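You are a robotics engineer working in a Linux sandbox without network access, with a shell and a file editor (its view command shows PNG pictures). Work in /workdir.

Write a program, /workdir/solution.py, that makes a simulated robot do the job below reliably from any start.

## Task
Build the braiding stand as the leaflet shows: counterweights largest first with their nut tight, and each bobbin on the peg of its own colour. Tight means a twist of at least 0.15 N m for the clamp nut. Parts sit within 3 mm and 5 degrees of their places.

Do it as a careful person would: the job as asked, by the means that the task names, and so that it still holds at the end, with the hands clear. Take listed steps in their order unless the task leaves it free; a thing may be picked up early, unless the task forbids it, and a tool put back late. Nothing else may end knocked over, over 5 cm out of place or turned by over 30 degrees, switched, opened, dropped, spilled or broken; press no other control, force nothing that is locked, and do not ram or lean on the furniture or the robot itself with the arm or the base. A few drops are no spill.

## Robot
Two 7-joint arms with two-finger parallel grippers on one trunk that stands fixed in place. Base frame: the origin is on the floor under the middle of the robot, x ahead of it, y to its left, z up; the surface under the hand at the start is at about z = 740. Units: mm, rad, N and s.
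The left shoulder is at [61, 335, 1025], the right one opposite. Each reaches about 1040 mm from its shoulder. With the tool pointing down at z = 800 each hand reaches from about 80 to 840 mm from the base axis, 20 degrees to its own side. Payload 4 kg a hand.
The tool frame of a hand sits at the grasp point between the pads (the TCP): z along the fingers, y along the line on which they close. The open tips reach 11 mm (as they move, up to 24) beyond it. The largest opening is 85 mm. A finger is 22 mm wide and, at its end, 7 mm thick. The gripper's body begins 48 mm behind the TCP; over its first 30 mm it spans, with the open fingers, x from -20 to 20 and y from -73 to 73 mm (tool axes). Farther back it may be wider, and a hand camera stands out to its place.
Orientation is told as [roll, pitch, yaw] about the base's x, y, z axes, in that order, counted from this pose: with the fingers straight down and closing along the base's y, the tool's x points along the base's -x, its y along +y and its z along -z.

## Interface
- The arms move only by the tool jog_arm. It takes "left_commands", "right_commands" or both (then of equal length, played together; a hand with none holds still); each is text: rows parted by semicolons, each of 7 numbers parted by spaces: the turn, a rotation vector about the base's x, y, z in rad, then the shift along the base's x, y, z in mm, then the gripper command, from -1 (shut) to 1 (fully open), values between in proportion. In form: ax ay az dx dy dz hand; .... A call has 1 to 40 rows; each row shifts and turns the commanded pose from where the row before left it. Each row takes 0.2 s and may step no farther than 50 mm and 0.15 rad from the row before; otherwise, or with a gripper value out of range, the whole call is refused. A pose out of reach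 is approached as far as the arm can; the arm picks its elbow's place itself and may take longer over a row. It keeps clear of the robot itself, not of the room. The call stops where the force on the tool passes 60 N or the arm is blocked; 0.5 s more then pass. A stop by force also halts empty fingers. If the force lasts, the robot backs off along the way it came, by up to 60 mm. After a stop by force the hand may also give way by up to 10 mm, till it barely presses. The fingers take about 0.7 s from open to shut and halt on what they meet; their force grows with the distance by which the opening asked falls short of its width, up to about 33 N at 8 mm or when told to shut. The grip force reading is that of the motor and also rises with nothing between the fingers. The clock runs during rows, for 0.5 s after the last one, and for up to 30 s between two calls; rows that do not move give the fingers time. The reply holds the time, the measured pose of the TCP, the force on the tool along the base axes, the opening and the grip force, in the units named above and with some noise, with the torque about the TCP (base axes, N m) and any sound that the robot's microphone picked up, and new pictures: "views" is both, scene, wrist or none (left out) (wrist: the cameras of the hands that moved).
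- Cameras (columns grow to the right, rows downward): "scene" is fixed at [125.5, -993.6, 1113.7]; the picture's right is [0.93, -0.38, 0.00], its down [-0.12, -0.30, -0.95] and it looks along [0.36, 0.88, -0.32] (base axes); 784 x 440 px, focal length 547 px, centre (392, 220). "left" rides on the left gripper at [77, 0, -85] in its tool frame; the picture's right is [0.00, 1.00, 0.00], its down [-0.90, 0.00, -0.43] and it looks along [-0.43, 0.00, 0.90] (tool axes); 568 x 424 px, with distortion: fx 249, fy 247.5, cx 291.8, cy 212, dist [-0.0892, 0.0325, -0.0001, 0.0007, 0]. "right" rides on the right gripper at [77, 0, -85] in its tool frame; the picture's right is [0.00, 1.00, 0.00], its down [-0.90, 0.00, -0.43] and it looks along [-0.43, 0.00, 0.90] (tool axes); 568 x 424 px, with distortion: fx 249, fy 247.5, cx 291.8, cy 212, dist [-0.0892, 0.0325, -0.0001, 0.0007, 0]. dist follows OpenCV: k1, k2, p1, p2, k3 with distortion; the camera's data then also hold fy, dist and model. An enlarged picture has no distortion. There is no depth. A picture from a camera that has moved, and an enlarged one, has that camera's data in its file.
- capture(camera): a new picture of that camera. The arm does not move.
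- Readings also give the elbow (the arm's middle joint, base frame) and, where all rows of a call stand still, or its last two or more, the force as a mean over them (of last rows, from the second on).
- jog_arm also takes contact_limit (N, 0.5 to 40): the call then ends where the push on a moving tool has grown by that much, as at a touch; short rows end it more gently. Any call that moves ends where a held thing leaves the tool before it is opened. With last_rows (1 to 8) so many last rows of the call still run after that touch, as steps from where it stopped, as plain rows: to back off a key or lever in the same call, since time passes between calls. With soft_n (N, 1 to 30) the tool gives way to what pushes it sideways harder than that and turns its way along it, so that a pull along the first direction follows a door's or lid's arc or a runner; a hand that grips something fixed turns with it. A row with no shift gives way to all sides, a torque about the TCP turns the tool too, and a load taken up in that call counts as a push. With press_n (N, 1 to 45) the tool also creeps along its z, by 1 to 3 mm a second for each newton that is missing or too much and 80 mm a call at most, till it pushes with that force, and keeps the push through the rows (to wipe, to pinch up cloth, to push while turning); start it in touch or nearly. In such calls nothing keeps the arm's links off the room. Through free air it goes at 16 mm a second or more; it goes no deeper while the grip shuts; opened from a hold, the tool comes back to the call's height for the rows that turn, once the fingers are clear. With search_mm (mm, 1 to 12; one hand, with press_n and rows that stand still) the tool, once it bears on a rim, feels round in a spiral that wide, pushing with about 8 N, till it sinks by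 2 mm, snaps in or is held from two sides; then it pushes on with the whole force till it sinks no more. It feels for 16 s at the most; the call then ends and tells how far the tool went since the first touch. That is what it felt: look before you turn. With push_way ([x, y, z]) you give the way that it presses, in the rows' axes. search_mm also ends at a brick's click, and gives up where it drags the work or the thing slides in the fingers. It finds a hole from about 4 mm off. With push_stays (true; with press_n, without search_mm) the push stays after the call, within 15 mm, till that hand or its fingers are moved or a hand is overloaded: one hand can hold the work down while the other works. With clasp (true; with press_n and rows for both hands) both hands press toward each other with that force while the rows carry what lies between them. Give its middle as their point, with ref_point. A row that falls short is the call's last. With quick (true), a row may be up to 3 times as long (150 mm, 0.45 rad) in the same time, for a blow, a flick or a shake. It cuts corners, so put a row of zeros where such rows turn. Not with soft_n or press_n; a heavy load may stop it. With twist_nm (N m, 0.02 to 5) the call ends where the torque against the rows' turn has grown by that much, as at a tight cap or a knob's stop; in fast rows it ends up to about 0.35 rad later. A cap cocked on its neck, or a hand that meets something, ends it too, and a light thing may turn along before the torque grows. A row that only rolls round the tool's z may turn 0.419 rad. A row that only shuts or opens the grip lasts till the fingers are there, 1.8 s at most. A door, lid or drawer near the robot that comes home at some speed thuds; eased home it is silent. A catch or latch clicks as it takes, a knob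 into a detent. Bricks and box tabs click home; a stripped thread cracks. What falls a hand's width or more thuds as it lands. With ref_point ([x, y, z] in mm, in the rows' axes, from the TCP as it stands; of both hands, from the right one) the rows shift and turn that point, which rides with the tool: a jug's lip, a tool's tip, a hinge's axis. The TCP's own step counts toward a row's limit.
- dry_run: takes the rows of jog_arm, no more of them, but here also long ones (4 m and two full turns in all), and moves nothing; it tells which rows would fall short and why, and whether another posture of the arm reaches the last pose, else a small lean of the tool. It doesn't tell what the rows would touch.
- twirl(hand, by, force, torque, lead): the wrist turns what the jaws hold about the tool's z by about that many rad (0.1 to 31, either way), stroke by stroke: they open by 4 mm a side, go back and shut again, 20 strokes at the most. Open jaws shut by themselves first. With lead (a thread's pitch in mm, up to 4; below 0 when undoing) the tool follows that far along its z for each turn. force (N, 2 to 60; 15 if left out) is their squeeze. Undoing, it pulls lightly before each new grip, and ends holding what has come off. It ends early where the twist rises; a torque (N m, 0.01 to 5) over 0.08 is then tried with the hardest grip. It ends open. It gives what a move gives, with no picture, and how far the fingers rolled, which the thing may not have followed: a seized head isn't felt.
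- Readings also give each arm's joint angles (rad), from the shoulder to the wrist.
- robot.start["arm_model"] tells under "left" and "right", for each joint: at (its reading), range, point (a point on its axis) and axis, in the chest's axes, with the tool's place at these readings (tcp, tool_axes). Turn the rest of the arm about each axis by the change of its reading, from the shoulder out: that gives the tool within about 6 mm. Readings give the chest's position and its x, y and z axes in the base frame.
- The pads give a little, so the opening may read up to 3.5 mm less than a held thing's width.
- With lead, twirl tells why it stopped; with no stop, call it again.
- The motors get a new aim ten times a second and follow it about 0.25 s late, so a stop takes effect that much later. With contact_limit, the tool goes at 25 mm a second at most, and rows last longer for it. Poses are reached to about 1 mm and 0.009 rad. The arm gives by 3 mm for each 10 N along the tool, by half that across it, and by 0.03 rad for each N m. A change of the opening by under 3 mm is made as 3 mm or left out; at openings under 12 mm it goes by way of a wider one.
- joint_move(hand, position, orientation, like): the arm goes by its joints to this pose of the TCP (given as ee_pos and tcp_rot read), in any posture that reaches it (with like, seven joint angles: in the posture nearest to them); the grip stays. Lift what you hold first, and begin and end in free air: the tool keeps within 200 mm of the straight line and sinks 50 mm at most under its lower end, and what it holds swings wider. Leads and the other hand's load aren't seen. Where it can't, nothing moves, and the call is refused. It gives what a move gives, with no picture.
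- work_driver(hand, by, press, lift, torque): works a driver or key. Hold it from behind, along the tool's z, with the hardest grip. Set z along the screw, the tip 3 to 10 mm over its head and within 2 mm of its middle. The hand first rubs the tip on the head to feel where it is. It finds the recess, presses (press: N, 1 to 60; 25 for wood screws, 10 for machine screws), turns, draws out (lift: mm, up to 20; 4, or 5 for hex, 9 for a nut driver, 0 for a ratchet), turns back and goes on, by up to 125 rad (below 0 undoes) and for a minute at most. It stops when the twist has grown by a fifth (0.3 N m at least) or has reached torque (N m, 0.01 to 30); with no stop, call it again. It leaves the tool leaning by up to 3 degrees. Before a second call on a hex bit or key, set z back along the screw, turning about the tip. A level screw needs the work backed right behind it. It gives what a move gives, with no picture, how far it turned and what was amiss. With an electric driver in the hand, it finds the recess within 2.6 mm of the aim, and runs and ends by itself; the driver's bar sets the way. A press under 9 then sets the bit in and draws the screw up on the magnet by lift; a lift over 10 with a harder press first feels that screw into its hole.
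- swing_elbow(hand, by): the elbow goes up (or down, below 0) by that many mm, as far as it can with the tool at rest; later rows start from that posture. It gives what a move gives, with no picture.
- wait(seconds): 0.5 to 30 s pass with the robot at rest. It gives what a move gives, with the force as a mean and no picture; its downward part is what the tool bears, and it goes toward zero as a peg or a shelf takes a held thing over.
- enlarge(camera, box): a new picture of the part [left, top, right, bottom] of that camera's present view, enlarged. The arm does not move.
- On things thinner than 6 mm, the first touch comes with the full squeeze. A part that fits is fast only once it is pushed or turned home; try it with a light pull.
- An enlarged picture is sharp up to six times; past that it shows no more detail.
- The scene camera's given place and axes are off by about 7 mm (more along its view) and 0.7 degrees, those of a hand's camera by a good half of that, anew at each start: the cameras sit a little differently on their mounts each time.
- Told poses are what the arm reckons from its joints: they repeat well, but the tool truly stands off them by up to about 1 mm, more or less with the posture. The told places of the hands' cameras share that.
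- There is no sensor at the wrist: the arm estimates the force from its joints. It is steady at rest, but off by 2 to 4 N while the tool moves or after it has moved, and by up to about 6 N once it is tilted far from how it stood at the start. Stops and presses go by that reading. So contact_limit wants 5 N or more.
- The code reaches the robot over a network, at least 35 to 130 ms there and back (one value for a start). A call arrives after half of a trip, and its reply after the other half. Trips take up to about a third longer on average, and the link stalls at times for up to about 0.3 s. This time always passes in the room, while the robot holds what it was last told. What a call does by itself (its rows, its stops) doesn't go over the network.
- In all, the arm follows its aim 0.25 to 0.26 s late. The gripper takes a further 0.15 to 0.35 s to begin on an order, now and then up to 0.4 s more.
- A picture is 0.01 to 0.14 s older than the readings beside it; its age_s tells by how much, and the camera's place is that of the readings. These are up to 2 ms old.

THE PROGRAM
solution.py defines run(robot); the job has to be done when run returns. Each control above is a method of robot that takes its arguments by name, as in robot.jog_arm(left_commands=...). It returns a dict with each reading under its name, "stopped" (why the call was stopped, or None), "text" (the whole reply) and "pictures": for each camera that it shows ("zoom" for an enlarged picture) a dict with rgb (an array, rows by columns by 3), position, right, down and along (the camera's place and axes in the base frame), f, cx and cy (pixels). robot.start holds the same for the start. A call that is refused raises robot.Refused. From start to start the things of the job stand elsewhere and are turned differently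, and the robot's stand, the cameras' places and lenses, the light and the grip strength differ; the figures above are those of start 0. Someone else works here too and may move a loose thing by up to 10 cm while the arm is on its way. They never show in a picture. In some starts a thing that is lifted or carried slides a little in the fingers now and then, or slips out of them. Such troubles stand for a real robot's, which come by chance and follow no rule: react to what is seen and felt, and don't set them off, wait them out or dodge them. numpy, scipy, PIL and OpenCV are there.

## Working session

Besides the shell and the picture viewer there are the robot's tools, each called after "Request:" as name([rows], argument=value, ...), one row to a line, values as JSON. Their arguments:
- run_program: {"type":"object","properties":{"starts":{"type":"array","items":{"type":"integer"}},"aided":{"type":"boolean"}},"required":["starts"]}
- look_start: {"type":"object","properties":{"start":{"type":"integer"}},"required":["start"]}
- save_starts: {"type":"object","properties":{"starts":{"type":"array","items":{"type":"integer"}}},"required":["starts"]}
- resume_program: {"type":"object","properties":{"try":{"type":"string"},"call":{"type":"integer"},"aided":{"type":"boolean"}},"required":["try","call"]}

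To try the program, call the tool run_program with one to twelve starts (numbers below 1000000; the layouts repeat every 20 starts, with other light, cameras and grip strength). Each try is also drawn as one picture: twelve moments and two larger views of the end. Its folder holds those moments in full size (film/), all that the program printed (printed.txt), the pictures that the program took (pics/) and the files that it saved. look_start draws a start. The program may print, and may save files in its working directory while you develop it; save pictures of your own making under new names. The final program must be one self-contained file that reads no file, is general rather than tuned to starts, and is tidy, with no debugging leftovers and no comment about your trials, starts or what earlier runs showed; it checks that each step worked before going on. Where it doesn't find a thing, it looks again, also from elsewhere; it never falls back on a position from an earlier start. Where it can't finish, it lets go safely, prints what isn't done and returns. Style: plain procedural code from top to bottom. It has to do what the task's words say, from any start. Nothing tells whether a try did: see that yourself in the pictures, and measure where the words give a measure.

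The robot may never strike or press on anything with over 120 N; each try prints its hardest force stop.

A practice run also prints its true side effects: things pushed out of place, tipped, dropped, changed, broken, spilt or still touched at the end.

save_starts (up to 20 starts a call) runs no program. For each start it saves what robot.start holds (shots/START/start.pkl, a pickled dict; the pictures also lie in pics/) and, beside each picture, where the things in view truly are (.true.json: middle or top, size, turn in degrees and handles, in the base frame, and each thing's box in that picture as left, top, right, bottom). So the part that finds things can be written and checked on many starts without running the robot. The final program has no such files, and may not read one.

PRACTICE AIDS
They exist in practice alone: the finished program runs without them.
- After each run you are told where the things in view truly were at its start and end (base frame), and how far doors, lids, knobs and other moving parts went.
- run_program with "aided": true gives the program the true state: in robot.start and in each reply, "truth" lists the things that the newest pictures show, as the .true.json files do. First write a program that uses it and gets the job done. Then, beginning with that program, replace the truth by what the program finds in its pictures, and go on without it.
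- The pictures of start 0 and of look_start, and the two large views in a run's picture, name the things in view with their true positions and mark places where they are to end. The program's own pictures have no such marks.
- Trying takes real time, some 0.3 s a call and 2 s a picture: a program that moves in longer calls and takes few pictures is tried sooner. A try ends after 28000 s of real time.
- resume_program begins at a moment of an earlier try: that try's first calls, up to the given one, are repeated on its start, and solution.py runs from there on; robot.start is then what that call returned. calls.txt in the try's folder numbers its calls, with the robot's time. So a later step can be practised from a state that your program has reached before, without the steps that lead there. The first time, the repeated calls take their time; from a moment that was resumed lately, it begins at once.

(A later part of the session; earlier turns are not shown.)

```bash
cd /workdir; sed -n 145,210p dev/p2_vision.py; cat dev/p3_world.py
```

```text
    return numbers, on_edge / max(in_sight.sum(), 1), in_sight.mean()


# ---------------------------------------------------------------- finding things
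def with_grid(view):
    """A copy of the view with a level grid over the part of the table that it shows, and the leaflet hidden."""
    view = {key: value for key, value in view.items() if key not in PATCHES and key not in MATERIALS}
    view["free"] = view["free"].copy()
    if WORLD["leaflet"] is not None:
        corners = [(s * LEAFLET_HALF_WIDTH, v) for s in (-1, 1) for v in np.linspace(0, LEAFLET_LENGTH, 12)]
        points = leaflet_points(WORLD["leaflet"], corners)
        points = points[(points - view["origin"]) @ view["axes"][:, 2] > 30]
        if len(points) > 2:
            hide(view, points, 0)
    view["grid"] = np.stack(np.meshgrid(np.arange(120, 1000, 20.0), np.arange(-820, 900, 20.0), indexing="ij"), -1)
    shown = view["grid"][sample(view["free"], grid_pixels(view, 20)) > 0]
    shown = shown if len(shown) else view["origin"][None, :2]
    spans = [np.arange(low - 50, high + 50, GRID) for low, high in zip(shown.min(0), shown.max(0))]
    view["grid"] = np.stack(np.meshgrid(*spans, indexing="ij"), -1)
    return view


def grid_pixels(view, height):
    cells = np.dstack([view["grid"], np.full(view["grid"].shape[:2], WORLD["table"] + height)])
    pixels, rays = project(view, cells).astype(np.float32), cells - view["origin"]
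    pixels[np.linalg.norm(rays, axis=2) > np.minimum(-2.0 * rays[..., 2], 750)] = -10
    return pixels


def plan_pixels(view, height):
    """Where the cells of the grid, at this height over the table, lie in the picture."""
    if ("plan", height) not in view:
        view["plan", height] = grid_pixels(view, height)
    return view["plan", height]


def plan_share(view, name, height, stencil, least_seen=0.6):
    """At each cell: the share of a material under a stencil laid there."""
    pixels, stencil = plan_pixels(view, height), stencil.astype(np.float32) / stencil.sum()
    seen = cv2.filter2D(sample(view["free"], pixels), -1, stencil, borderType=cv2.BORDER_CONSTANT)
    share = cv2.filter2D(sample(material(view, name), pixels), -1, stencil, borderType=cv2.BORDER_CONSTANT)
    return np.clip(share / np.maximum(seen, least_seen), 0, 1)


def ring(inner, outer):
    steps = GRID * np.arange(-int(outer / GRID), int(outer / GRID) + 1)
    radius = np.hypot(steps[:, None], steps[None, :])
    return (radius >= inner) & (radius <= outer)


def peaks(view, score, least, spacing, most=12):
    score, found = score.copy(), []
    while len(found) < most and score.max() > least:
        i, j = np.unravel_index(score.argmax(), score.shape)
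        found.append((np.array([*view["grid"][i, j], WORLD["table"]]), float(score[i, j])))
        cv2.circle(score, (int(j), int(i)), int(spacing / GRID), 0.0, -1)
    return found


def base_outline(pose, colours=tuple(PATCHES), holes=tuple(LEG_PLACES)):
    parts = [circle([*peg_place(colour), 0.3], PATCH_RADIUS, 36) for colour in colours]
    points, tangents = joined(parts + [circle([*place, 0.0], 6.0, 16) for place in holes])
    axes = turn_z(pose[3])
    return pose[:3] + points @ axes.T, tangents @ axes.T


# ---------------------------------------------------------------- keeping track of the things
def list_jobs():
    """The steps in the leaflet's order. A seat is the place of the part's foot in the base's axes; the entry is how
    far above it the part meets its rod, peg, hole or legs."""
    jobs = [(kind, kind, kind, (0, 0, 9.0 * k), ROD_HEIGHT - 9.0 * k) for k, kind in enumerate(WEIGHTS)]
    jobs += [("nut", "nut", "nut", (0, 0, 36.0), ROD_HEIGHT - 36.0)]
    jobs += [(f"leg {k + 1}", "leg", "leg", (*place, -TENON), TENON) for k, place in enumerate(LEG_PLACES)]
    jobs += [(f"rail {k + 1}", "rail", "rail", (0, y, LEG_SHOULDER - TENON), HEIGHT["leg"] - LEG_SHOULDER)
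             for k, y in enumerate((42.0, -42.0))]
    jobs += [(colour + " bobbin", "bobbin", colour, (*peg_place(colour), 0.3), PEG_HEIGHT) for colour in BOBBIN_ORDER]
    jobs += [("top", "top", "top", (0, 0, HEIGHT["leg"] - TENON - SOCKET), SOCKET)]
    return [dict(zip(("name", "kind", "label", "seat", "entry"), job)) for job in jobs]


def has_gone(view, thing):
    """Whether the picture shows bare table where the thing was last seen."""
    kind = thing["kind"]
    if kind == "rack":
        points = patch(-100, 100, -20, 20, RACK_HEIGHT, 20)
    elif kind == "leg":
        points = np.array([(0, 0, z) for z in range(40, 180, 15)])
    else:
        points = part_points(kind) * [0.7, 0.6 if kind == "rail" else 0.7, 0] + (HEIGHT[kind] - 2) * UP
    points = placed_at([*thing["at"][:2], thing["yaw"]], points)
    if kind == "leg":
        wood, seen = share_at(view, "wood", points)
        return seen > 0.7 and wood < 0.15 and np.linalg.norm(view["origin"] - thing["at"]) < 500
    table, seen = share_at(view, "table", points)
    return seen > 0.7 and table > 0.5


def note_sightings(view):
    """Brings the list of loose things up to date with a picture."""
    things = [thing for thing in WORLD["loose"] if not has_gone(view, thing)]
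    for part in find_parts(view):
        kind, weight = part["kind"], part["score"] ** 4
        votes = {kind: weight}
        if kind == "bobbin":
            colours = thread_votes(view, part["at"])
            votes = {colour: weight * (0.03 + count / (sum(colours.values()) + 8)) for colour, count in colours.items()}
        part["sharpness"] = weight / np.linalg.norm(view["origin"] - part["at"])
        near = {"top": 70, "rack": 60}.get(kind, 20)
        same = [thing for thing in things if apart(thing["at"], part["at"]) < near
                and (thing["kind"] == kind or not {kind, thing["kind"]} & {"top", "rack", "leg"})]
        if not same:
            things.append({**part, "votes": votes})
            continue
        for label, vote in votes.items():
            same[0]["votes"][label] = same[0]["votes"].get(label, 0) + vote
        if part["sharpness"] > same[0]["sharpness"]:
            same[0].update(part, yaw=same[0]["yaw"] if kind == "top" else part["yaw"])
    WORLD["loose"] = things


def share_out():
    """Gives each open step the loose thing that fits it best; returns the pairs."""
    jobs, things = WORLD["jobs"], WORLD["loose"]
    votes = np.array([[thing["votes"].get(job["label"], 0) for thing in things] for job in jobs])
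    votes = votes.reshape(len(jobs), len(things))
    pairs = [(jobs[i], things[k]) for i, k in zip(*linear_sum_assignment(-np.sqrt(votes))) if votes[i, k] > 0.015]
    for job, thing in pairs:
        thing["kind"] = job["kind"]
    return pairs


def forget(thing):
    WORLD["loose"] = [other for other in WORLD["loose"] if other is not thing]


def axes_of(thing):
    """A thing's axes: it leans toward its yaw."""
    return turn_z(thing["yaw"]) @ turn_y(thing["lean"])


def seat_of(job):
    return {"kind": job["kind"], "at": on_base(*job["seat"]), "yaw": WORLD["base"][3], "lean": 0.0,
            "entry": job["entry"], "seated": True}


def columns_of(thing):
    """A thing as upright cylinders (x, y, radius, top)."""
    kind, at, axes = thing["kind"], thing["at"], axes_of(thing)
    if kind == "rack":
        return [(*(at + x * axes[:, 0])[:2], 29, at[2] + RACK_HEIGHT) for x in np.linspace(-85, 85, 7)]
    if kind == "rail":
        return [(*place[:2], 14, place[2]) for place in at + np.linspace([-36, 0, 14], [36, 0, 14], 7) @ axes.T]
    if thing["lean"]:
        middles = at + np.linspace(0, HEIGHT[kind], 2 + int(HEIGHT[kind] / 12))[:, None] * axes[:, 2]
        return [(*place[:2], RADIUS[kind], place[2] + RADIUS[kind]) for place in middles]
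    if kind == "leg":
        return [(*at[:2], 10, at[2] + LEG_SHOULDER), (*at[:2], 7, at[2] + HEIGHT[kind])]
    return [(*at[:2], RADIUS[kind], at[2] + HEIGHT[kind])]


def obstacles(but=None):
    """Everything that stands on the table, but for one loose thing and the leaflet, as upright cylinders."""
    x, y, deck, _ = WORLD["base"]
    columns = [(x, y, BASE_RADIUS, deck), (x, y, 3, deck + ROD_HEIGHT)]
    columns += [(*on_base(*peg_place(colour))[:2], 4, deck + PEG_HEIGHT) for colour in PATCHES]
    for job in WORLD["built"]:
        columns += columns_of(seat_of(job))
    wanted = [thing for _, thing in share_out()]
    for thing in WORLD["loose"]:
        if thing is not but and (thing["score"] > 0.65 or any(thing is other for other in wanted)):
            columns += columns_of(thing)
    return np.array(columns)


# ---------------------------------------------------------------- planning
# A pose is (x, y, z, yaw, tilt). The yaw counts on through whole turns, as the wrist does.
def raised(pose, height):
    return pose + [0, 0, height, 0, 0]


def all_axes(poses):
    return Rotation.from_euler("ZY", poses[:, 3:], degrees=True).as_matrix() @ TOOL_DOWN


def clearance(points, poses, columns):
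    """For each pose, the least distance between these points of the tool and the cylinders or the leaflet."""
    cloud = (poses[:, None, :3] + points @ all_axes(poses).transpose(0, 2, 1)).astype(np.float32)
    least = np.full(len(poses), 40.0)
    low, high = cloud.min(1), cloud.max(1)
    for x, y, radius, top in columns:
        near = (low[:, 2] < top + 40) & (np.maximum(low[:, :2] - (x, y), (x, y) - high[:, :2]).max(1) < radius + 40)
        part = cloud[near]
        gaps = np.maximum(np.hypot(part[..., 0] - x, part[..., 1] - y) - radius, part[..., 2] - top)
        least[near] = np.minimum(least[near], gaps.min(1))
    if WORLD["leaflet"] is not None:
        back, across, up = np.moveaxis((cloud - [*WORLD["leaflet"][:2], WORLD["table"]]) @ turn_z(WORLD["leaflet"][2]), 2, 0)
        sine, cosine = heading(LEAFLET_LEAN)[1::-1]
        gaps = np.max([up * cosine - back * sine, abs(across) - LEAFLET_HALF_WIDTH, up - LEAFLET_LENGTH * sine - 3], 0)
        least = np.minimum(least, gaps.min(1) - 6)
    return least


def middle_yaw(hand, place):
    """The tool's yaw at this place with the wrist in the middle of its range."""
    return bearing(np.asarray(place)[..., :3].T - SHOULDER[hand].reshape((3,) + (1,) * (np.ndim(place) - 1))) + 180


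def strain(hand, poses):
    """For each pose, a cost that grows as the arm nears a limit; infinite beyond it."""
    fingers = all_axes(poses)[:, :, 2]
    wrist = poses[:, :3] - WRIST_BACK * fingers
    length = np.linalg.norm(wrist - SHOULDER[hand], axis=1)
    ahead = (wrist - SHOULDER[hand]) / length[:, None]
    above = UP - ahead * ahead[:, 2:]
    above /= np.linalg.norm(above, axis=1, keepdims=True)
    cosine = np.clip((length ** 2 + FOREARM ** 2 - UPPER_ARM ** 2) / (2 * length * FOREARM), -1, 1)[:, None]
    bend = np.arccos(((cosine * ahead - np.sqrt(1 - cosine ** 2) * above) * fingers).sum(1).clip(-1, 1))
    lean = np.arccos(ahead[:, 2]) - np.arcsin(FOREARM / UPPER_ARM * np.sqrt(1 - cosine[:, 0] ** 2))
    twist = abs(poses[:, 3] - middle_yaw(hand, wrist))
    cost = (12 * ramp(length, 690, 727) ** 2 + 12 * ramp(length, 340, 285) ** 2 + 12 * ramp(bend, 0.6, 0.3) ** 2
            + 12 * ramp(bend, 1.75, 1.97) ** 2 + 12 * ramp(twist, 110, 175) ** 2
            + 20 * ramp(lean, 0.25, 0) + 20 * ramp(-SIDE[hand] * poses[:, 1], 60, 330))
    within = (length < 727) & (length > 285) & (bend > 0.3) & (bend < 1.97) & (twist < 175)
    return np.where(within & (poses[:, 4] > -41) & (poses[:, 4] < 63), cost, np.inf)


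def grip_width(kind):
    return {"top": 60.5, "leg": 14.0}.get(kind, 2 * RADIUS[kind])


def open_gap(kind):
    return grip_width(kind) + 14


def tcp_offset(kind, tilt, point, tips):
    """Where the TCP is when the tilted fingers pass a point and end at the height of tips."""
    sine, cosine = heading(tilt)[1::-1]
    return point + np.array([sine, 0, cosine]) * (tip_reach(grip_width(kind)) - (point[2] - tips) / cosine)


def upright_grasps(kind, seated):
    """The ways to grip an upright part: the tool's tilt and offset against it, the turns about it, and a cost."""
    tilts = [0] if kind == "nut" and seated else [0, 4, -4, 8, -8, 14, -14, 20, 26, 32, 39, 46, 53, 60]
    places = {"nut": [(0, 0, 4, 0)], "leg": [(0, 0, 150, 0)], "top": [(0, 49.5, 2, 0), (0, -49.5, 2, 0)],
              "rail": [(0, 0, 1.5, 0), (6, 0, 1.5, 3), (-6, 0, 1.5, 3)],
              "bobbin": [(0, 0, 4, 0), (0, 0, 14, 3), (0, 0, 24, 9)]}.get(kind, [(0, 0, 1.2, 0)])
    turns = np.arange(0, 360, 180.0 if kind == "rail" else 5.0)
    for tilt, (ahead, aside, lowest, cost) in itertools.product(tilts, places):
        tips = lowest + 11 * abs(np.sin(np.radians(tilt)))
        point = np.array([ahead, aside, max(tips, (tips + HEIGHT[kind]) / 2)])
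        yield {"tilt": tilt, "offset": tcp_offset(kind, tilt, point, tips), "turns": turns, "height": point[2],
               "cost": cost + 0.6 * abs(tilt)}


def fallen_grasps(kind, thing):
    """The same for a part that lies or leans: the fingers close across its axis."""
    height = {"leg": 140.0, "nut": 11.0}.get(kind, HEIGHT[kind] / 2)
    for turn, tilt in itertools.product((0, 180), (0, 15, -15, 30, -30, -38, 40, 52, 60)):
        lean = thing["lean"] * heading(turn)[0]
        point, (sine, cosine) = turn_y(lean)[:, 2] * height, heading(tilt)[1::-1]
        tips = max(WORLD["table"] - thing["at"][2] + 1.5 + 11 * abs(sine), point[2] - 9 * cosine)
        yield {"tilt": tilt - lean, "offset": turn_y(-lean) @ tcp_offset(kind, tilt, point, tips),
               "turns": np.array([turn]), "height": height, "cost": 0.1 * abs(tilt) + 10 * ramp(tilt, -25, -40)}


def grasp_costs(hand, grasp, thing, turns, rise, columns):
    """The tool's poses for a grasp at each turn against the thing's yaw, and what each costs in room and reach."""
    middle = middle_yaw(hand, thing["at"])
    yaws, leans = middle + wrap(thing["yaw"] + turns - middle), thing["lean"] * np.cos(np.radians(turns))
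    places = thing["at"] + Rotation.from_euler("ZY", np.c_[yaws, leans], degrees=True).apply(grasp["offset"])
    poses = np.c_[places, yaws, grasp["tilt"] + leans]
    costs = (strain(hand, poses) + strain(hand, raised(poses, rise))) / 2
    good = np.isfinite(costs)
    if good.any():
        higher = columns[columns[:, 3] > min(thing["at"][2] + 1, poses[:, 2].min() - 20)]
        room = clearance(hand_points(open_gap(thing["kind"]), 9), poses[good], higher)
        costs[good] += np.where(room > 1.0, 60 * ramp(room, 14, 0) ** 2, np.inf)
    return poses, costs


def plan_move(thing, goal, hands=tuple(SIDE)):
    """The best way for one hand to take a loose thing to a goal, or None."""
    kind, columns, best = thing["kind"], obstacles(thing), {"cost": np.inf}
    grasps = fallen_grasps(kind, thing) if thing["lean"] else upright_grasps(kind, goal["seated"])
    for grasp, hand in itertools.product(sorted(grasps, key=lambda grasp: grasp["cost"]), hands):
        if grasp["cost"] > best["cost"]:
            break
        turns = grasp["turns"] if goal["lean"] else np.arange(0, 360, 180.0 if kind == "rail" else 5.0)
        puts, put_costs = grasp_costs(hand, grasp, goal, turns, goal["entry"] + HOVER, columns)
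        if grasp["cost"] + put_costs.min() >= best["cost"]:
            continue
        picks, pick_costs = grasp_costs(hand, grasp, thing, grasp["turns"], LOOK_HEIGHT, columns)
        change = abs(picks - pose_now(hand)) @ [0.01, 0.01, 0, 0.02, 0.1]
        pick_costs += change + 6 * ramp(change, 0.3, 0.8)
        costs = grasp["cost"] + pick_costs[:, None] + put_costs + 0.015 * abs(picks[:, None, 3] - puts[:, 3])
        if kind == "top":
            costs[wrap(turns[:, None] - turns, 180) != 0] = np.inf
        i, k = np.unravel_index(costs.argmin(), costs.shape)
        if costs[i, k] < best["cost"]:
            best = {"hand": hand, "grasp": grasp, "pick": picks[i], "put": puts[k], "cost": costs[i, k], "goal": goal}
    return best if "hand" in best else None


def table_goals(kind, lean, yaw, columns):
    """Free places on the table where a part may be set down, upright or lying, the handiest first."""
    spots = np.array([(x, y, WORLD["table"]) for x in np.arange(290, 640, 20.0) for y in np.arange(-480, 481, 20.0)])
    room = (np.linalg.norm(spots[:, None, :2] - columns[:, :2], axis=2) - columns[:, 2]).min(1)
    room -= max(RADIUS[kind], 47 * (kind == "rail"), HEIGHT[kind] / 2 * bool(lean))
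    costs = 0.4 * abs(spots[:, 1]) + 0.3 * abs(spots[:, 0] - 400) - 4 * np.minimum(room, 60)
    costs[room < 5] = np.inf
    offset = RADIUS[kind] * UP - HEIGHT[kind] / 2 * heading(yaw) if lean else 0
    goals = []
    while len(goals) < 6 and np.isfinite(costs.min()):
        spot = spots[costs.argmin()]
        goals.append({"kind": kind, "at": spot + offset, "yaw": yaw, "lean": lean, "entry": 30.0, "seated": False})
        costs[np.linalg.norm(spots - spot, axis=1) < 70] = np.inf
    return goals


def plan_step(job, things):
    """How to bring one of the things to its seat or, failing that, to a stop on the table on the way there."""
    kind, seat = job["kind"], seat_of(job)
    thing = max(things, key=lambda thing: thing["lean"])
    if not thing["lean"] or kind == "leg":
        plans = [(plan_move(other, seat), other) for other in ([thing] if thing["lean"] else things)]
        plan, thing = min(plans, key=lambda pair: pair[0]["cost"] if pair[0] else np.inf)
        if plan and (plan["cost"] < 75 or kind == "leg" or thing.get("set down")):
            return plan, thing
    else:
        plan = None
    for lean, yaw in [(0.0, 0.0)] * (kind != "leg") + [(90.0, yaw) for yaw in (180.0, 120.0, 240.0) if thing["lean"]]:
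        for stop in table_goals(kind, lean, yaw, obstacles(thing)):
            first = plan_move(thing, stop)
            if first and thing["lean"] and kind != "leg":
                return first, thing
            second = first and plan_move(stop, seat)
            if second and (plan is None or max(first["cost"], second["cost"]) + 25 < plan["cost"]):
                return first, thing
            if second:
                break
    if plan is None:
        raise Trouble(f"no hand can bring the {job['name']} to its place")
    return plan, thing


def carried_points(hand):
    points, held = hand_points(WORLD["reply"][hand + "_finger_gap"], 12), ARM[hand]["held"]
    return points if held is None else np.vstack([points, held["foot"] + part_points(held["kind"]) @ held["axes"].T])


def plan_route(hand, goal):
    """The corners of a short way to a pose that keeps clear of the things, within reach, and low with a load."""
    start, points, columns = pose_now(hand), carried_points(hand), obstacles()

    def at(place, level, share):
        return np.array([*place[:2], level, *(start + share * (goal - start))[3:]])

    def drawn_in(pose, pull):
        inward = np.array([440, SIDE[hand] * 150]) - pose[:2]
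        return pose[:2] + inward * min(1, pull / (np.linalg.norm(inward) + 1e-6))

    def drawn_out(pose):
        return WORLD["base"][:2] + max(185, apart(pose, WORLD["base"])) * heading(bearing(pose[:2] - WORLD["base"][:2]))[:2]

    def size(change):
        return np.hypot(np.linalg.norm(change[..., :3], axis=-1), 1.6 * np.linalg.norm(change[..., 3:], axis=-1))

    def effort(way):
        lengths, heights = size(np.diff(way, axis=0)), (way[1:, 2] + way[:-1, 2]) / 2 - max(start[2], goal[2])
        return (lengths * (1 + (ARM[hand]["held"] is not None) * np.maximum(heights, 0) / 100)).sum()

    detours = [WORLD["base"][:2] + radius * heading(angle)[:2] for radius in (190, 260) for angle in range(60, 301, 30)]
    ways = [np.array([start, goal])]
    for level in max(start[2], goal[2]) + np.array([0, 25, 50, 90, 140, 200, 270]):
        up, over = at(start, level, 0), at(goal, level, 1)
        for first, last in itertools.product((0, 70, 160, 280), repeat=2):
            middle = [at(drawn_in(start, first), level, 0), at(drawn_in(goal, last), level, 1)]
            ways.append(np.array([start, *middle, goal]))
            if first or last:
                ways.append(np.array([start, up, *middle, over, goal]))
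                ways.append(np.array([start, raised(start, 25), *middle, raised(goal, 25), goal]))
        if level < max(start[2], goal[2]) + 100:
            outside = [at(drawn_out(start), level, 0), at(drawn_out(goal), level, 1)]
            for vias in [[]] + [[at(place, level, 0.5)] for place in detours]:
                ways.append(np.array([start, up, outside[0], *vias, outside[1], over, goal]))
    best, best_cost = None, np.inf
    for least, way in sorted(((effort(way), way) for way in ways), key=lambda pair: pair[0]):
        if least > best_cost:
            break
        poses = np.vstack([np.linspace(a, b, 2 + int(size(b - a) / 14))[1:] for a, b in zip(way, way[1:])])
        cost = least + strain(hand, poses[min(2, len(poses) - 1):]).mean() * 5
        for share in range(3):
            if cost < best_cost and len(poses) > share:
                room = clearance(points, poses[share::3], columns)
                cost += 100 * (ramp(room, 24, 0) ** 2).sum() + 3000 * ramp(room, 4, -10).sum()
        if cost < best_cost:
            best, best_cost = way, cost
    if best is None:
        raise Trouble(f"the {hand} arm has no way to {np.round(goal[:3])}")
    return [b for a, b in zip(best, best[1:]) if size(b - a) > 0.01] or [goal]
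```

```bash
cd /workdir; cat dev/p4_motion.py; cat dev/hooks.py dev/build.py dev/ol.py dev/ed.py
```

```text
# ---------------------------------------------------------------- moving
def noted(reply):
    WORLD["reply"] = reply
    return reply


def tool_now(hand):
    return measured_tool(WORLD["reply"], hand)


def pose_now(hand):
    position, axes = tool_now(hand)
    roll = np.degrees(WORLD["reply"][hand + "_joint angles"][6])
    about = middle_yaw(hand, position - WRIST_BACK * axes[:, 2]) - SIDE[hand] * roll
    yaw = about + wrap(bearing(axes[:, 1]) - 90 - about)
    return np.array([*position, yaw, np.degrees(np.arctan2(-axes[:, 2] @ heading(yaw), -axes[2, 2]))])


def rows_through(hand, corners, step, turn_step=8.2):
    """Rows (turn and shift) from where the tool stands through these poses, with a pause at each corner."""
    start, axes, rows = pose_now(hand), tool_now(hand)[1], []
    askew = Rotation.from_matrix(axes @ tool_axes(*start[3:]).T).as_rotvec()
    for corner in corners:
        change = corner - start
        turn = np.hypot(*change[3:]) + np.degrees(np.linalg.norm(askew))
        count = 1 + int(max(np.linalg.norm(change[:3]) / step, turn / turn_step))
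        rows += [np.zeros(6)] if rows else []
        for share in np.arange(1, count + 1) / count:
            ahead = Rotation.from_rotvec(askew * (1 - share)).as_matrix() @ tool_axes(*(start + share * change)[3:])
            rows.append(np.r_[Rotation.from_matrix(ahead @ axes.T).as_rotvec(), change[:3] / count])
            axes = ahead
        start, askew = corner, np.zeros(3)
    return rows


def commands(hand, rows):
    grip = ARM[hand]["gap"] / 42.5 - 1
    return {hand + "_commands": "; ".join(" ".join(f"{value:.5f}" for value in (*row, grip)) for row in rows)}


def play(robot, hand, rows, views="none", **options):
    """Plays rows with the hand's present grip, up to the first stop; returns the last reply."""
    for first in range(0, len(rows), 40):
        reply = noted(robot.jog_arm(**commands(hand, rows[first:first + 40]), **options,
                                    views=views if first + 40 >= len(rows) else "none"))
        if reply["stopped"]:
            break
    held = ARM[hand]["held"]
    if held is not None and reply[hand + "_finger_gap"] < grip_width(held["kind"]) - 6:
        ARM[hand]["held"], WORLD["last seen"] = None, tool_now(hand)[0]
        raise Trouble(f"the {held['kind']} has left the fingers")
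    return reply


def move(robot, hand, corners, step=48.0, rest=0, **options):
    """Moves through poses and checks that the tool got there."""
    step = step if ARM[hand]["held"] is None else min(step, 24.0)
    reply = play(robot, hand, rows_through(hand, corners, step) + [np.zeros(6)] * rest, **options)
    miss = pose_now(hand) - corners[-1]
    if reply["stopped"] or np.linalg.norm(miss[:3]) > 8 or abs(wrap(miss[3:])).max() > 5:
        raise Trouble(f"the {hand} arm stopped {np.linalg.norm(miss[:3]):.0f} mm short: {reply['stopped']}")
    return reply


def shift(robot, hand, by, step=25.0, **options):
    """Shifts the tool without turning it."""
    count = 1 + int(np.linalg.norm(by) / step)
    return play(robot, hand, [np.r_[0, 0, 0, np.divide(by, count)]] * count + [np.zeros(6)], **options)


def set_gap(robot, hand, gap, views="none"):
    """Opens or shuts the fingers and returns the opening that they reach."""
    ARM[hand]["gap"] = gap
    return play(robot, hand, [np.zeros(6)], views)[hand + "_finger_gap"]


def settle_arm(robot, hand, pose):
    """Takes the arm by its joints to a pose in free air, with the elbow up and the wrist unwound."""
    middle = middle_yaw(hand, pose)
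    like = [-SIDE[hand] * np.radians(middle - 180) - 0.15, 0.4, -0.25, 1.3, 0.1, 1.4, -SIDE[hand] * np.radians(pose[3] - middle)]
    orientation = Rotation.from_matrix(tool_axes(*pose[3:]) @ TOOL_DOWN).as_euler("xyz")
    noted(robot.joint_move(hand=hand, position=list(pose[:3]), orientation=list(orientation), like=like))


def is_twisted(hand):
    """Whether the elbow has wandered so far round that a joint may soon meet its end."""
    angles = WORLD["reply"][hand + "_joint angles"]
    return angles[1] < -0.05 or abs(angles[2]) > 1.35


def falls_short(robot, hand, corners):
    reply = robot.dry_run(**commands(hand, rows_through(hand, corners, 250, 50)[:40]))
    return bool(reply.get(hand + " hand would fall short"))


def park(robot, hand):
    """Takes a hand out of the other's way and sets its arm straight."""
    if np.linalg.norm(pose_now(hand) - HOME[hand]) > 30:
        ARM[hand]["gap"] = 85.0 if ARM[hand]["held"] is None else 0.0
        way = plan_route(hand, HOME[hand])
        if falls_short(robot, hand, way):
            noted(robot.swing_elbow(hand=hand, by=150))
        move(robot, hand, way)
    if is_twisted(hand):
        settle_arm(robot, hand, HOME[hand])


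def make_room(robot, hand):
    """Gets a hand ready for work: the other one aside, its own arm straight and its fingers open."""
    park(robot, OTHER[hand])
    if is_twisted(hand):
        park(robot, hand)
    ARM[hand]["gap"] = 85.0


def travel(robot, hand, pose, onward=(), **options):
    """Goes to a pose round the things in the way, in a posture that reaches the onward poses too."""
    way = plan_route(hand, pose)
    if falls_short(robot, hand, [*way, *onward]):
        noted(robot.swing_elbow(hand=hand, by=150))
        if falls_short(robot, hand, [*way, *onward]):
            park(robot, hand)
            settle_arm(robot, hand, HOME[hand])
            way = plan_route(hand, pose)
    return move(robot, hand, way, **options)


def picture_of(reply, hand):
    return make_view(reply, hand, reply["pictures"][hand])


def look_from(robot, hand, pose, onward=()):
    """Goes to a pose and takes a picture there with the hand's camera."""
    return picture_of(travel(robot, hand, pose, onward, rest=2, views="wrist"), hand)


def glance_from(robot, hand, pose):
    """The same, straight through free air."""
    return picture_of(move(robot, hand, [pose], rest=2, views="wrist"), hand)


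# ---------------------------------------------------------------- looking round
def calibration_poses(hand):
    """Four poses that look at the base from all round."""
    poses = []
    for twist, tilt in ((-140, -10), (-60, 14), (30, 18), (115, -5)):
        yaw = middle_yaw(hand, WORLD["base"]) - SIDE[hand] * twist
        pose = np.array([*(WORLD["base"][:3] - tool_axes(yaw, tilt) @ [-17, 0, 184]), yaw, tilt])
        pose[2] = max(pose[2], WORLD["table"] + 215)
        while not strain(hand, pose[None])[0] < 25 and pose[0] > 300:
            pose[:2] += 5 * heading(middle_yaw(hand, pose))[:2]
        poses.append(pose)
    return poses


def calibrate(hand, views):
    """Finds how the hand's camera sits on its mount, together with the base's pose."""
    guess = [*WORLD["base"][:2], WORLD["table"] + BASE_HEIGHT, WORLD["base"][3], 0, 0, 0, 0, 0, 0]
    numbers, on_edge, _ = fit_outline(views, lambda numbers, _: base_outline(numbers[:4]), guess,
                                      [30, 30, 0.02, 10, 8, 8, 8, 12, 12, 12], (14, 9, 6, 4, 2.5),
                                      lambda numbers, view: mounted(view, numbers[4:]))
    if on_edge < 0.6:
        raise Trouble(f"the {hand} camera's pictures do not fit the base")
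    WORLD["base"] = numbers[:4]
    ARM[hand].update(mount=numbers[4:], calibrated=True)


def survey_pose(hand, x, y, tilt):
    place = np.array([x, SIDE[hand] * y, WORLD["table"] + 345])
    return np.array([*place, 180 + SIDE[hand] * 8, tilt])


def survey(robot):
    """Unwinds both arms, finds the base, calibrates both cameras on it and lists what lies on the table."""
    views = []
    for hand in SIDE:
        play(robot, hand, rows_through(hand, [raised(pose_now(hand), WORLD["table"] + 360 - pose_now(hand)[2])], 48))
    for hand in sorted(SIDE, key=lambda hand: -abs(pose_now(hand)[1])):
        settle_arm(robot, hand, HOME[hand])
    for hand in SIDE:
        views += [glance_from(robot, hand, survey_pose(hand, *spot)) for spot in SURVEY_SPOTS[:2]]
        move(robot, hand, [HOME[hand]])
    WORLD["base"] = find_base(views)
    for hand, spot in [(hand, spot) for spot in SURVEY_SPOTS[2:] for hand in SIDE]:
        if WORLD["base"] is None:
            views.append(glance_from(robot, hand, survey_pose(hand, *spot)))
            move(robot, hand, [HOME[hand]])
            WORLD["base"] = find_base(views)
    if WORLD["base"] is None:
        raise Trouble("the base is not in sight")
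    for hand in SIDE:
        poses = calibration_poses(hand)
        move(robot, hand, [raised(poses[0], 60)])
        views += [glance_from(robot, hand, pose) for pose in poses]
        move(robot, hand, [raised(poses[-1], 40), HOME[hand]])
        settle_arm(robot, hand, HOME[hand])
        calibrate(hand, [view for view in views if view["hand"] == hand])
    views = [picture_of(view["reply"], view["hand"]) for view in views]
    WORLD["leaflet"] = find_leaflet(views)
    for view in views:
        note_sightings(view)


def loose_part(robot, job):
    """The loose things that may serve for a step; looks from other places while there is none."""
    for hand, spot in [(None, None)] + [(hand, spot) for spot in SURVEY_SPOTS for hand in SIDE]:
        if hand is not None:
            make_room(robot, hand)
            note_sightings(look_from(robot, hand, survey_pose(hand, *spot)))
        things = [thing for other, thing in share_out() if other["label"] == job["label"]]
        if things:
            return things
    raise Trouble(f"the {job['name']} is not in sight")




# ================================================================ DEV HOOKS
import pickle, traceback, time, base64, zlib, os, sys
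np.set_printoptions(precision=1, suppress=True, linewidth=220)
_LOG, _N, _T = [], [0], {}
_TXT = open("dev.txt", "w"); _p0 = print
def dp(*a):
    _p0(f"[{_N[0]} t{WORLD.get('reply', {}).get('t', 0):.0f}]", *a, file=_TXT, flush=True)
class _Robot:
    def __init__(s, r): s._r, s.start, s.Refused = r, r.start, r.Refused
    def __getattr__(s, name):
        def f(**k):
            _N[0] += 1
            r = getattr(s._r, name)(**k)
            h = k.get("hand") or ("left" if "left_commands" in k else "right")
            opts = {a: b for a, b in k.items() if "commands" not in a and a not in ("views", "like", "position", "orientation")}
            if h + "_ee_pos" in r:
                dp("   ", name, h[0], len(k.get(h + "_commands", "").split(";")), opts or "", np.array(r[h + "_ee_pos"]), "F", np.array(r[h + "_wrist_force"]), "gap", r[h + "_finger_gap"], "q", np.array(r[h + "_joint angles"]), (r["stopped"] or "").split("; the commanded")[0].replace("the force on the tool changed by as much as was asked", "TOUCH"))
            extra = [l for l in r["text"].split("\n") if l and not l.startswith(("t:", "left_", "right_", "chest", "truth", "stopped")) and "joints allow" not in l]
            if extra and (name != "dry_run" or any("fall short" in a for a in r)) and (name != "jog_arm" or r["stopped"] or k.get("views") == "none"): dp("      text:", " | ".join(extra)[:600])
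            rec = {a: b for a, b in r.items() if a != "pictures"}
            rec["pictures"] = {a: {**b, "rgb": np.asarray(b["rgb"], np.uint8)} for a, b in r.get("pictures", {}).items()}
            if rec["pictures"]: _LOG.append((_N[0], name, rec))
            for t in r.get("truth", []) or []: _T[t["name"], tuple(t["centre"])] = t
            return r
        return f
def _wrap(name, after=None, before=None):
    g = globals(); f = g[name]
    def w(*a, **k):
        if before: before(*a, **k)
        t0 = time.process_time(); r = f(*a, **k)
        if after: after(r, time.process_time() - t0, *a, **k)
        return r
    g[name] = w
def _draw(view, outline, tag):
    im = np.asarray(view["reply"]["pictures"][view["hand"]]["rgb"], np.uint8)[..., ::-1].copy()
    im[view["free"] == 0] = im[view["free"] == 0] // 2 + np.array([50, 0, 0], np.uint8)
    px = project(view, outline); k = 2
    lo = np.clip(px.min(0) - 50, 0, [500, 380]).astype(int); hi = np.clip(px.max(0) + 50, lo + 20, [568, 424]).astype(int)
    k = int(np.clip(560 / (hi - lo).max(), 1, 4))
    im = cv2.resize(im[lo[1]:hi[1], lo[0]:hi[0]], None, fx=k, fy=k, interpolation=cv2.INTER_CUBIC)
    for p in (px - lo + 0.5) * k - 0.5:
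        if abs(p).max() < 4000: cv2.circle(im, (int(p[0] * 16), int(p[1] * 16)), 12, (255, 0, 255), -1, cv2.LINE_AA, 4)
    cv2.imwrite(f"fit_{_N[0]:03d}_{tag}.jpg", im, [1, 92])
def _after_fit(r, dt, view, kind, foot, axes, *a):
    fr = turn_z(bearing(view["tool"][1][:, 1]) - 90)
    dp("fit", kind, "foot", r[0], "d", (r[0] - foot) @ fr, "rot", np.degrees(Rotation.from_matrix(r[1] @ axes.T).as_rotvec()) @ fr, "edge %.2f cpu %.1f" % (r[2], dt))
    _draw(view, r[0] + part_outline(kind, (view["origin"] - r[0]) @ r[1])[0] @ r[1].T, kind.replace(" ", ""))
_wrap("fit_part", _after_fit)
_B = [None]
_wrap("refit_base", lambda r, dt, view, *a: dp("base", r, np.round(WORLD["base"], 2).tolist(), "d", np.round(WORLD["base"] - _B[0], 2).tolist()), lambda *a: _B.__setitem__(0, WORLD["base"].copy()))
_wrap("calibrate", lambda r, dt, h, v: dp("calibrate", h, WORLD["base"], ARM[h]["mount"]))
_wrap("plan_step", lambda r, dt, job, th: dp("plan", job["name"], r[0]["hand"], r[0]["grasp"]["tilt"], r[0]["grasp"]["offset"], r[0]["pick"], r[0]["put"], "cost %.0f" % r[0]["cost"], "" if r[0]["goal"]["seated"] else "RELAY", "cpu %.1f" % dt))
_wrap("plan_route", lambda r, dt, h, g: dp("route", len(r), np.array(r)[:, 2], "cpu %.1f" % dt))
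_H = [None]
_wrap("measure_held", lambda r, dt, v: dp("held", r, "SLID" if abs(ARM[v["hand"]]["held"]["foot"] - _H[0]).max() > 0 else "", ARM[v["hand"]]["held"]["foot"] - _H[0]), lambda v: _H.__setitem__(0, ARM[v["hand"]]["held"]["foot"].copy()))
def _held_truth(r, dt, v):
    kind, foot, axes = held_part(v["hand"]); c = ARM[v["hand"]]["held"].get("check")
    mid = foot + axes[:, 2] * HEIGHT[kind] / 2
    ts = sorted(v["reply"].get("truth") or [], key=lambda t: np.linalg.norm(t["centre"] - mid))
    fr = turn_z(bearing(v["tool"][1][:, 1]) - 90)
    dp("heldcheck", kind, "across %.2f turn %s edge %.2f/%.2f" % c, *(("TRUE d", (ts[0]["centre"] - mid) @ fr, "tilt", ts[0].get("tilt")) if ts and np.linalg.norm(ts[0]["centre"] - mid) < 25 else ()))
_wrap("measure_held", _held_truth)
_wrap("falls_short", lambda r, dt, *a: r and dp("WOULD FALL SHORT"))
_wrap("lower", lambda r, dt, robot, h, l: dp("lowered, left %.1f" % r, "foot off", (held_part(h)[1] - seat_of(WORLD["jobs"][0])["at"]) @ turn_z(pose_now(h)[3])))
_wrap("is_seated", lambda r, dt, v, j: dp("seated", j["name"], r))
def print(*a, _p=print):
    _p(*a); dp("PRINT", *a)
def _state():
    return pickle.dumps(({k: v for k, v in WORLD.items() if k != "reply"}, ARM))
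def _ckpt(robot, job):
    dp("==== STEP", job["name"]); open(f"state_{_N[0]:03d}.pkl", "wb").write(_state())
_wrap("pick_up", None, _ckpt)
_wrap("survey", lambda r, dt, robot: dp("survey cpu %.0f" % dt, WORLD["leaflet"], [(j["label"], *np.round(t["at"][:2]).astype(int).tolist(), round(float(t["votes"][j["label"]]), 1)) for j, t in share_out()], len(WORLD["loose"])))
_run = run
def run(robot):
    robot = _Robot(robot)
    try:
        if _RESUME:
            _N[0], blob = _RESUME
            w, a = pickle.loads(zlib.decompress(base64.b64decode(blob))); WORLD.update(w, reply=robot.start); ARM.update(a)
            globals()["begin"] = lambda robot: None
        exec(_EXTRA, globals())
        _run(robot)
    except BaseException as e:
        dp(traceback.format_exc()); print("EXC", repr(e)[:200])
    finally:
        print("left:", [j["name"] for j in WORLD.get("jobs", [])][:3], "calls", _N[0], "cpu %.0f" % time.process_time())
        pickle.dump(_LOG, open("log.pkl", "wb")); open("state_end.pkl", "wb").write(_state())
"""build.py [clean] | [resume RUN CALL] [extra FILE]"""
import sys,glob,base64,zlib
a=sys.argv[1:]
src=''.join(open(f).read().rstrip('\n')+'\n\n\n' for f in sorted(glob.glob('/workdir/dev/p[0-9]_*.py'))).rstrip('\n')+'\n'
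open('/workdir/dev/lib.py','w').write(src)
if 'clean' not in a:
    res=None; extra=''
    if 'resume' in a:
        run,call=a[a.index('resume')+1:][:2]
        res=(int(call),base64.b64encode(zlib.compress(open(f'/workdir/runs/{run}/state_{int(call):03d}.pkl','rb').read())).decode())
    if 'extra' in a: extra=open(a[a.index('extra')+1]).read()
    src+=open('/workdir/dev/hooks.py').read()+f'_RESUME={res!r}\n_EXTRA={extra!r}\n'
open('/workdir/solution.py','w').write(src)
compile(src,'solution.py','exec'); print('built',src.count('\n'),'lines')
import pickle,glob,sys,time
exec(open('/workdir/dev/lib.py').read())
np.set_printoptions(precision=2,suppress=True,linewidth=200)
def load_run(run,state='end'):
    w,a=pickle.load(open(f'/workdir/runs/{run}/state_{state}.pkl','rb')); WORLD.clear(); WORLD.update(w); ARM.update(a)
    return {n:r for n,_,r in pickle.load(open(f'/workdir/runs/{run}/log.pkl','rb'))}
def view_of(r):
    h=[k for k in r['pictures'] if k in SIDE][0]; WORLD['reply']=r
    return make_view(r,h,r['pictures'][h])
def crop(view,pts=None,k=5,box=None,gain=1.0):
    im=np.asarray(view['reply']['pictures'][view['hand']]['rgb'],np.uint8)[...,::-1].copy()
    im=(255*(im/255.)**gain).astype(np.uint8)
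    px=project(view,pts) if pts is not None else np.zeros((0,2))
    lo,hi=(np.array(box[:2]),np.array(box[2:])) if box else (np.maximum(px.min(0)-15,0).astype(int),(px.max(0)+15).astype(int))
    im=cv2.resize(im[lo[1]:hi[1],lo[0]:hi[0]],None,fx=k,fy=k,interpolation=cv2.INTER_CUBIC)
    for p in (px-lo+0.5)*k-0.5:
        if abs(p).max()<4000: cv2.circle(im,(int(p[0]*16),int(p[1]*16)),14,(255,0,255),-1,cv2.LINE_AA,4)
    return im
def save(ims,name='/tmp/a.png',cols=None):
    cols=cols or len(ims); rows=[]
    for k in range(0,len(ims),cols):
        h=max(i.shape[0] for i in ims[k:k+cols]); rows.append(np.hstack([np.pad(i,((0,h-i.shape[0]),(0,4),(0,0))) for i in ims[k:k+cols]]))
    w=max(r.shape[1] for r in rows); cv2.imwrite(name,np.vstack([np.pad(r,((0,4),(0,w-r.shape[1]),(0,0))) for r in rows]))
def rep(f,*pairs):
    f='/workdir/dev/'+f; s=open(f).read()
    for a,b in pairs:
        assert a in s,(f,a)
        s=s.replace(a,b)
    open(f,'w').write(s)
def between(f,a,b,new):
    f='/workdir/dev/'+f; s=open(f).read(); i=s.index(a); j=s.index(b,i) if b else len(s)
    open(f,'w').write(s[:i]+new+s[j:])
```

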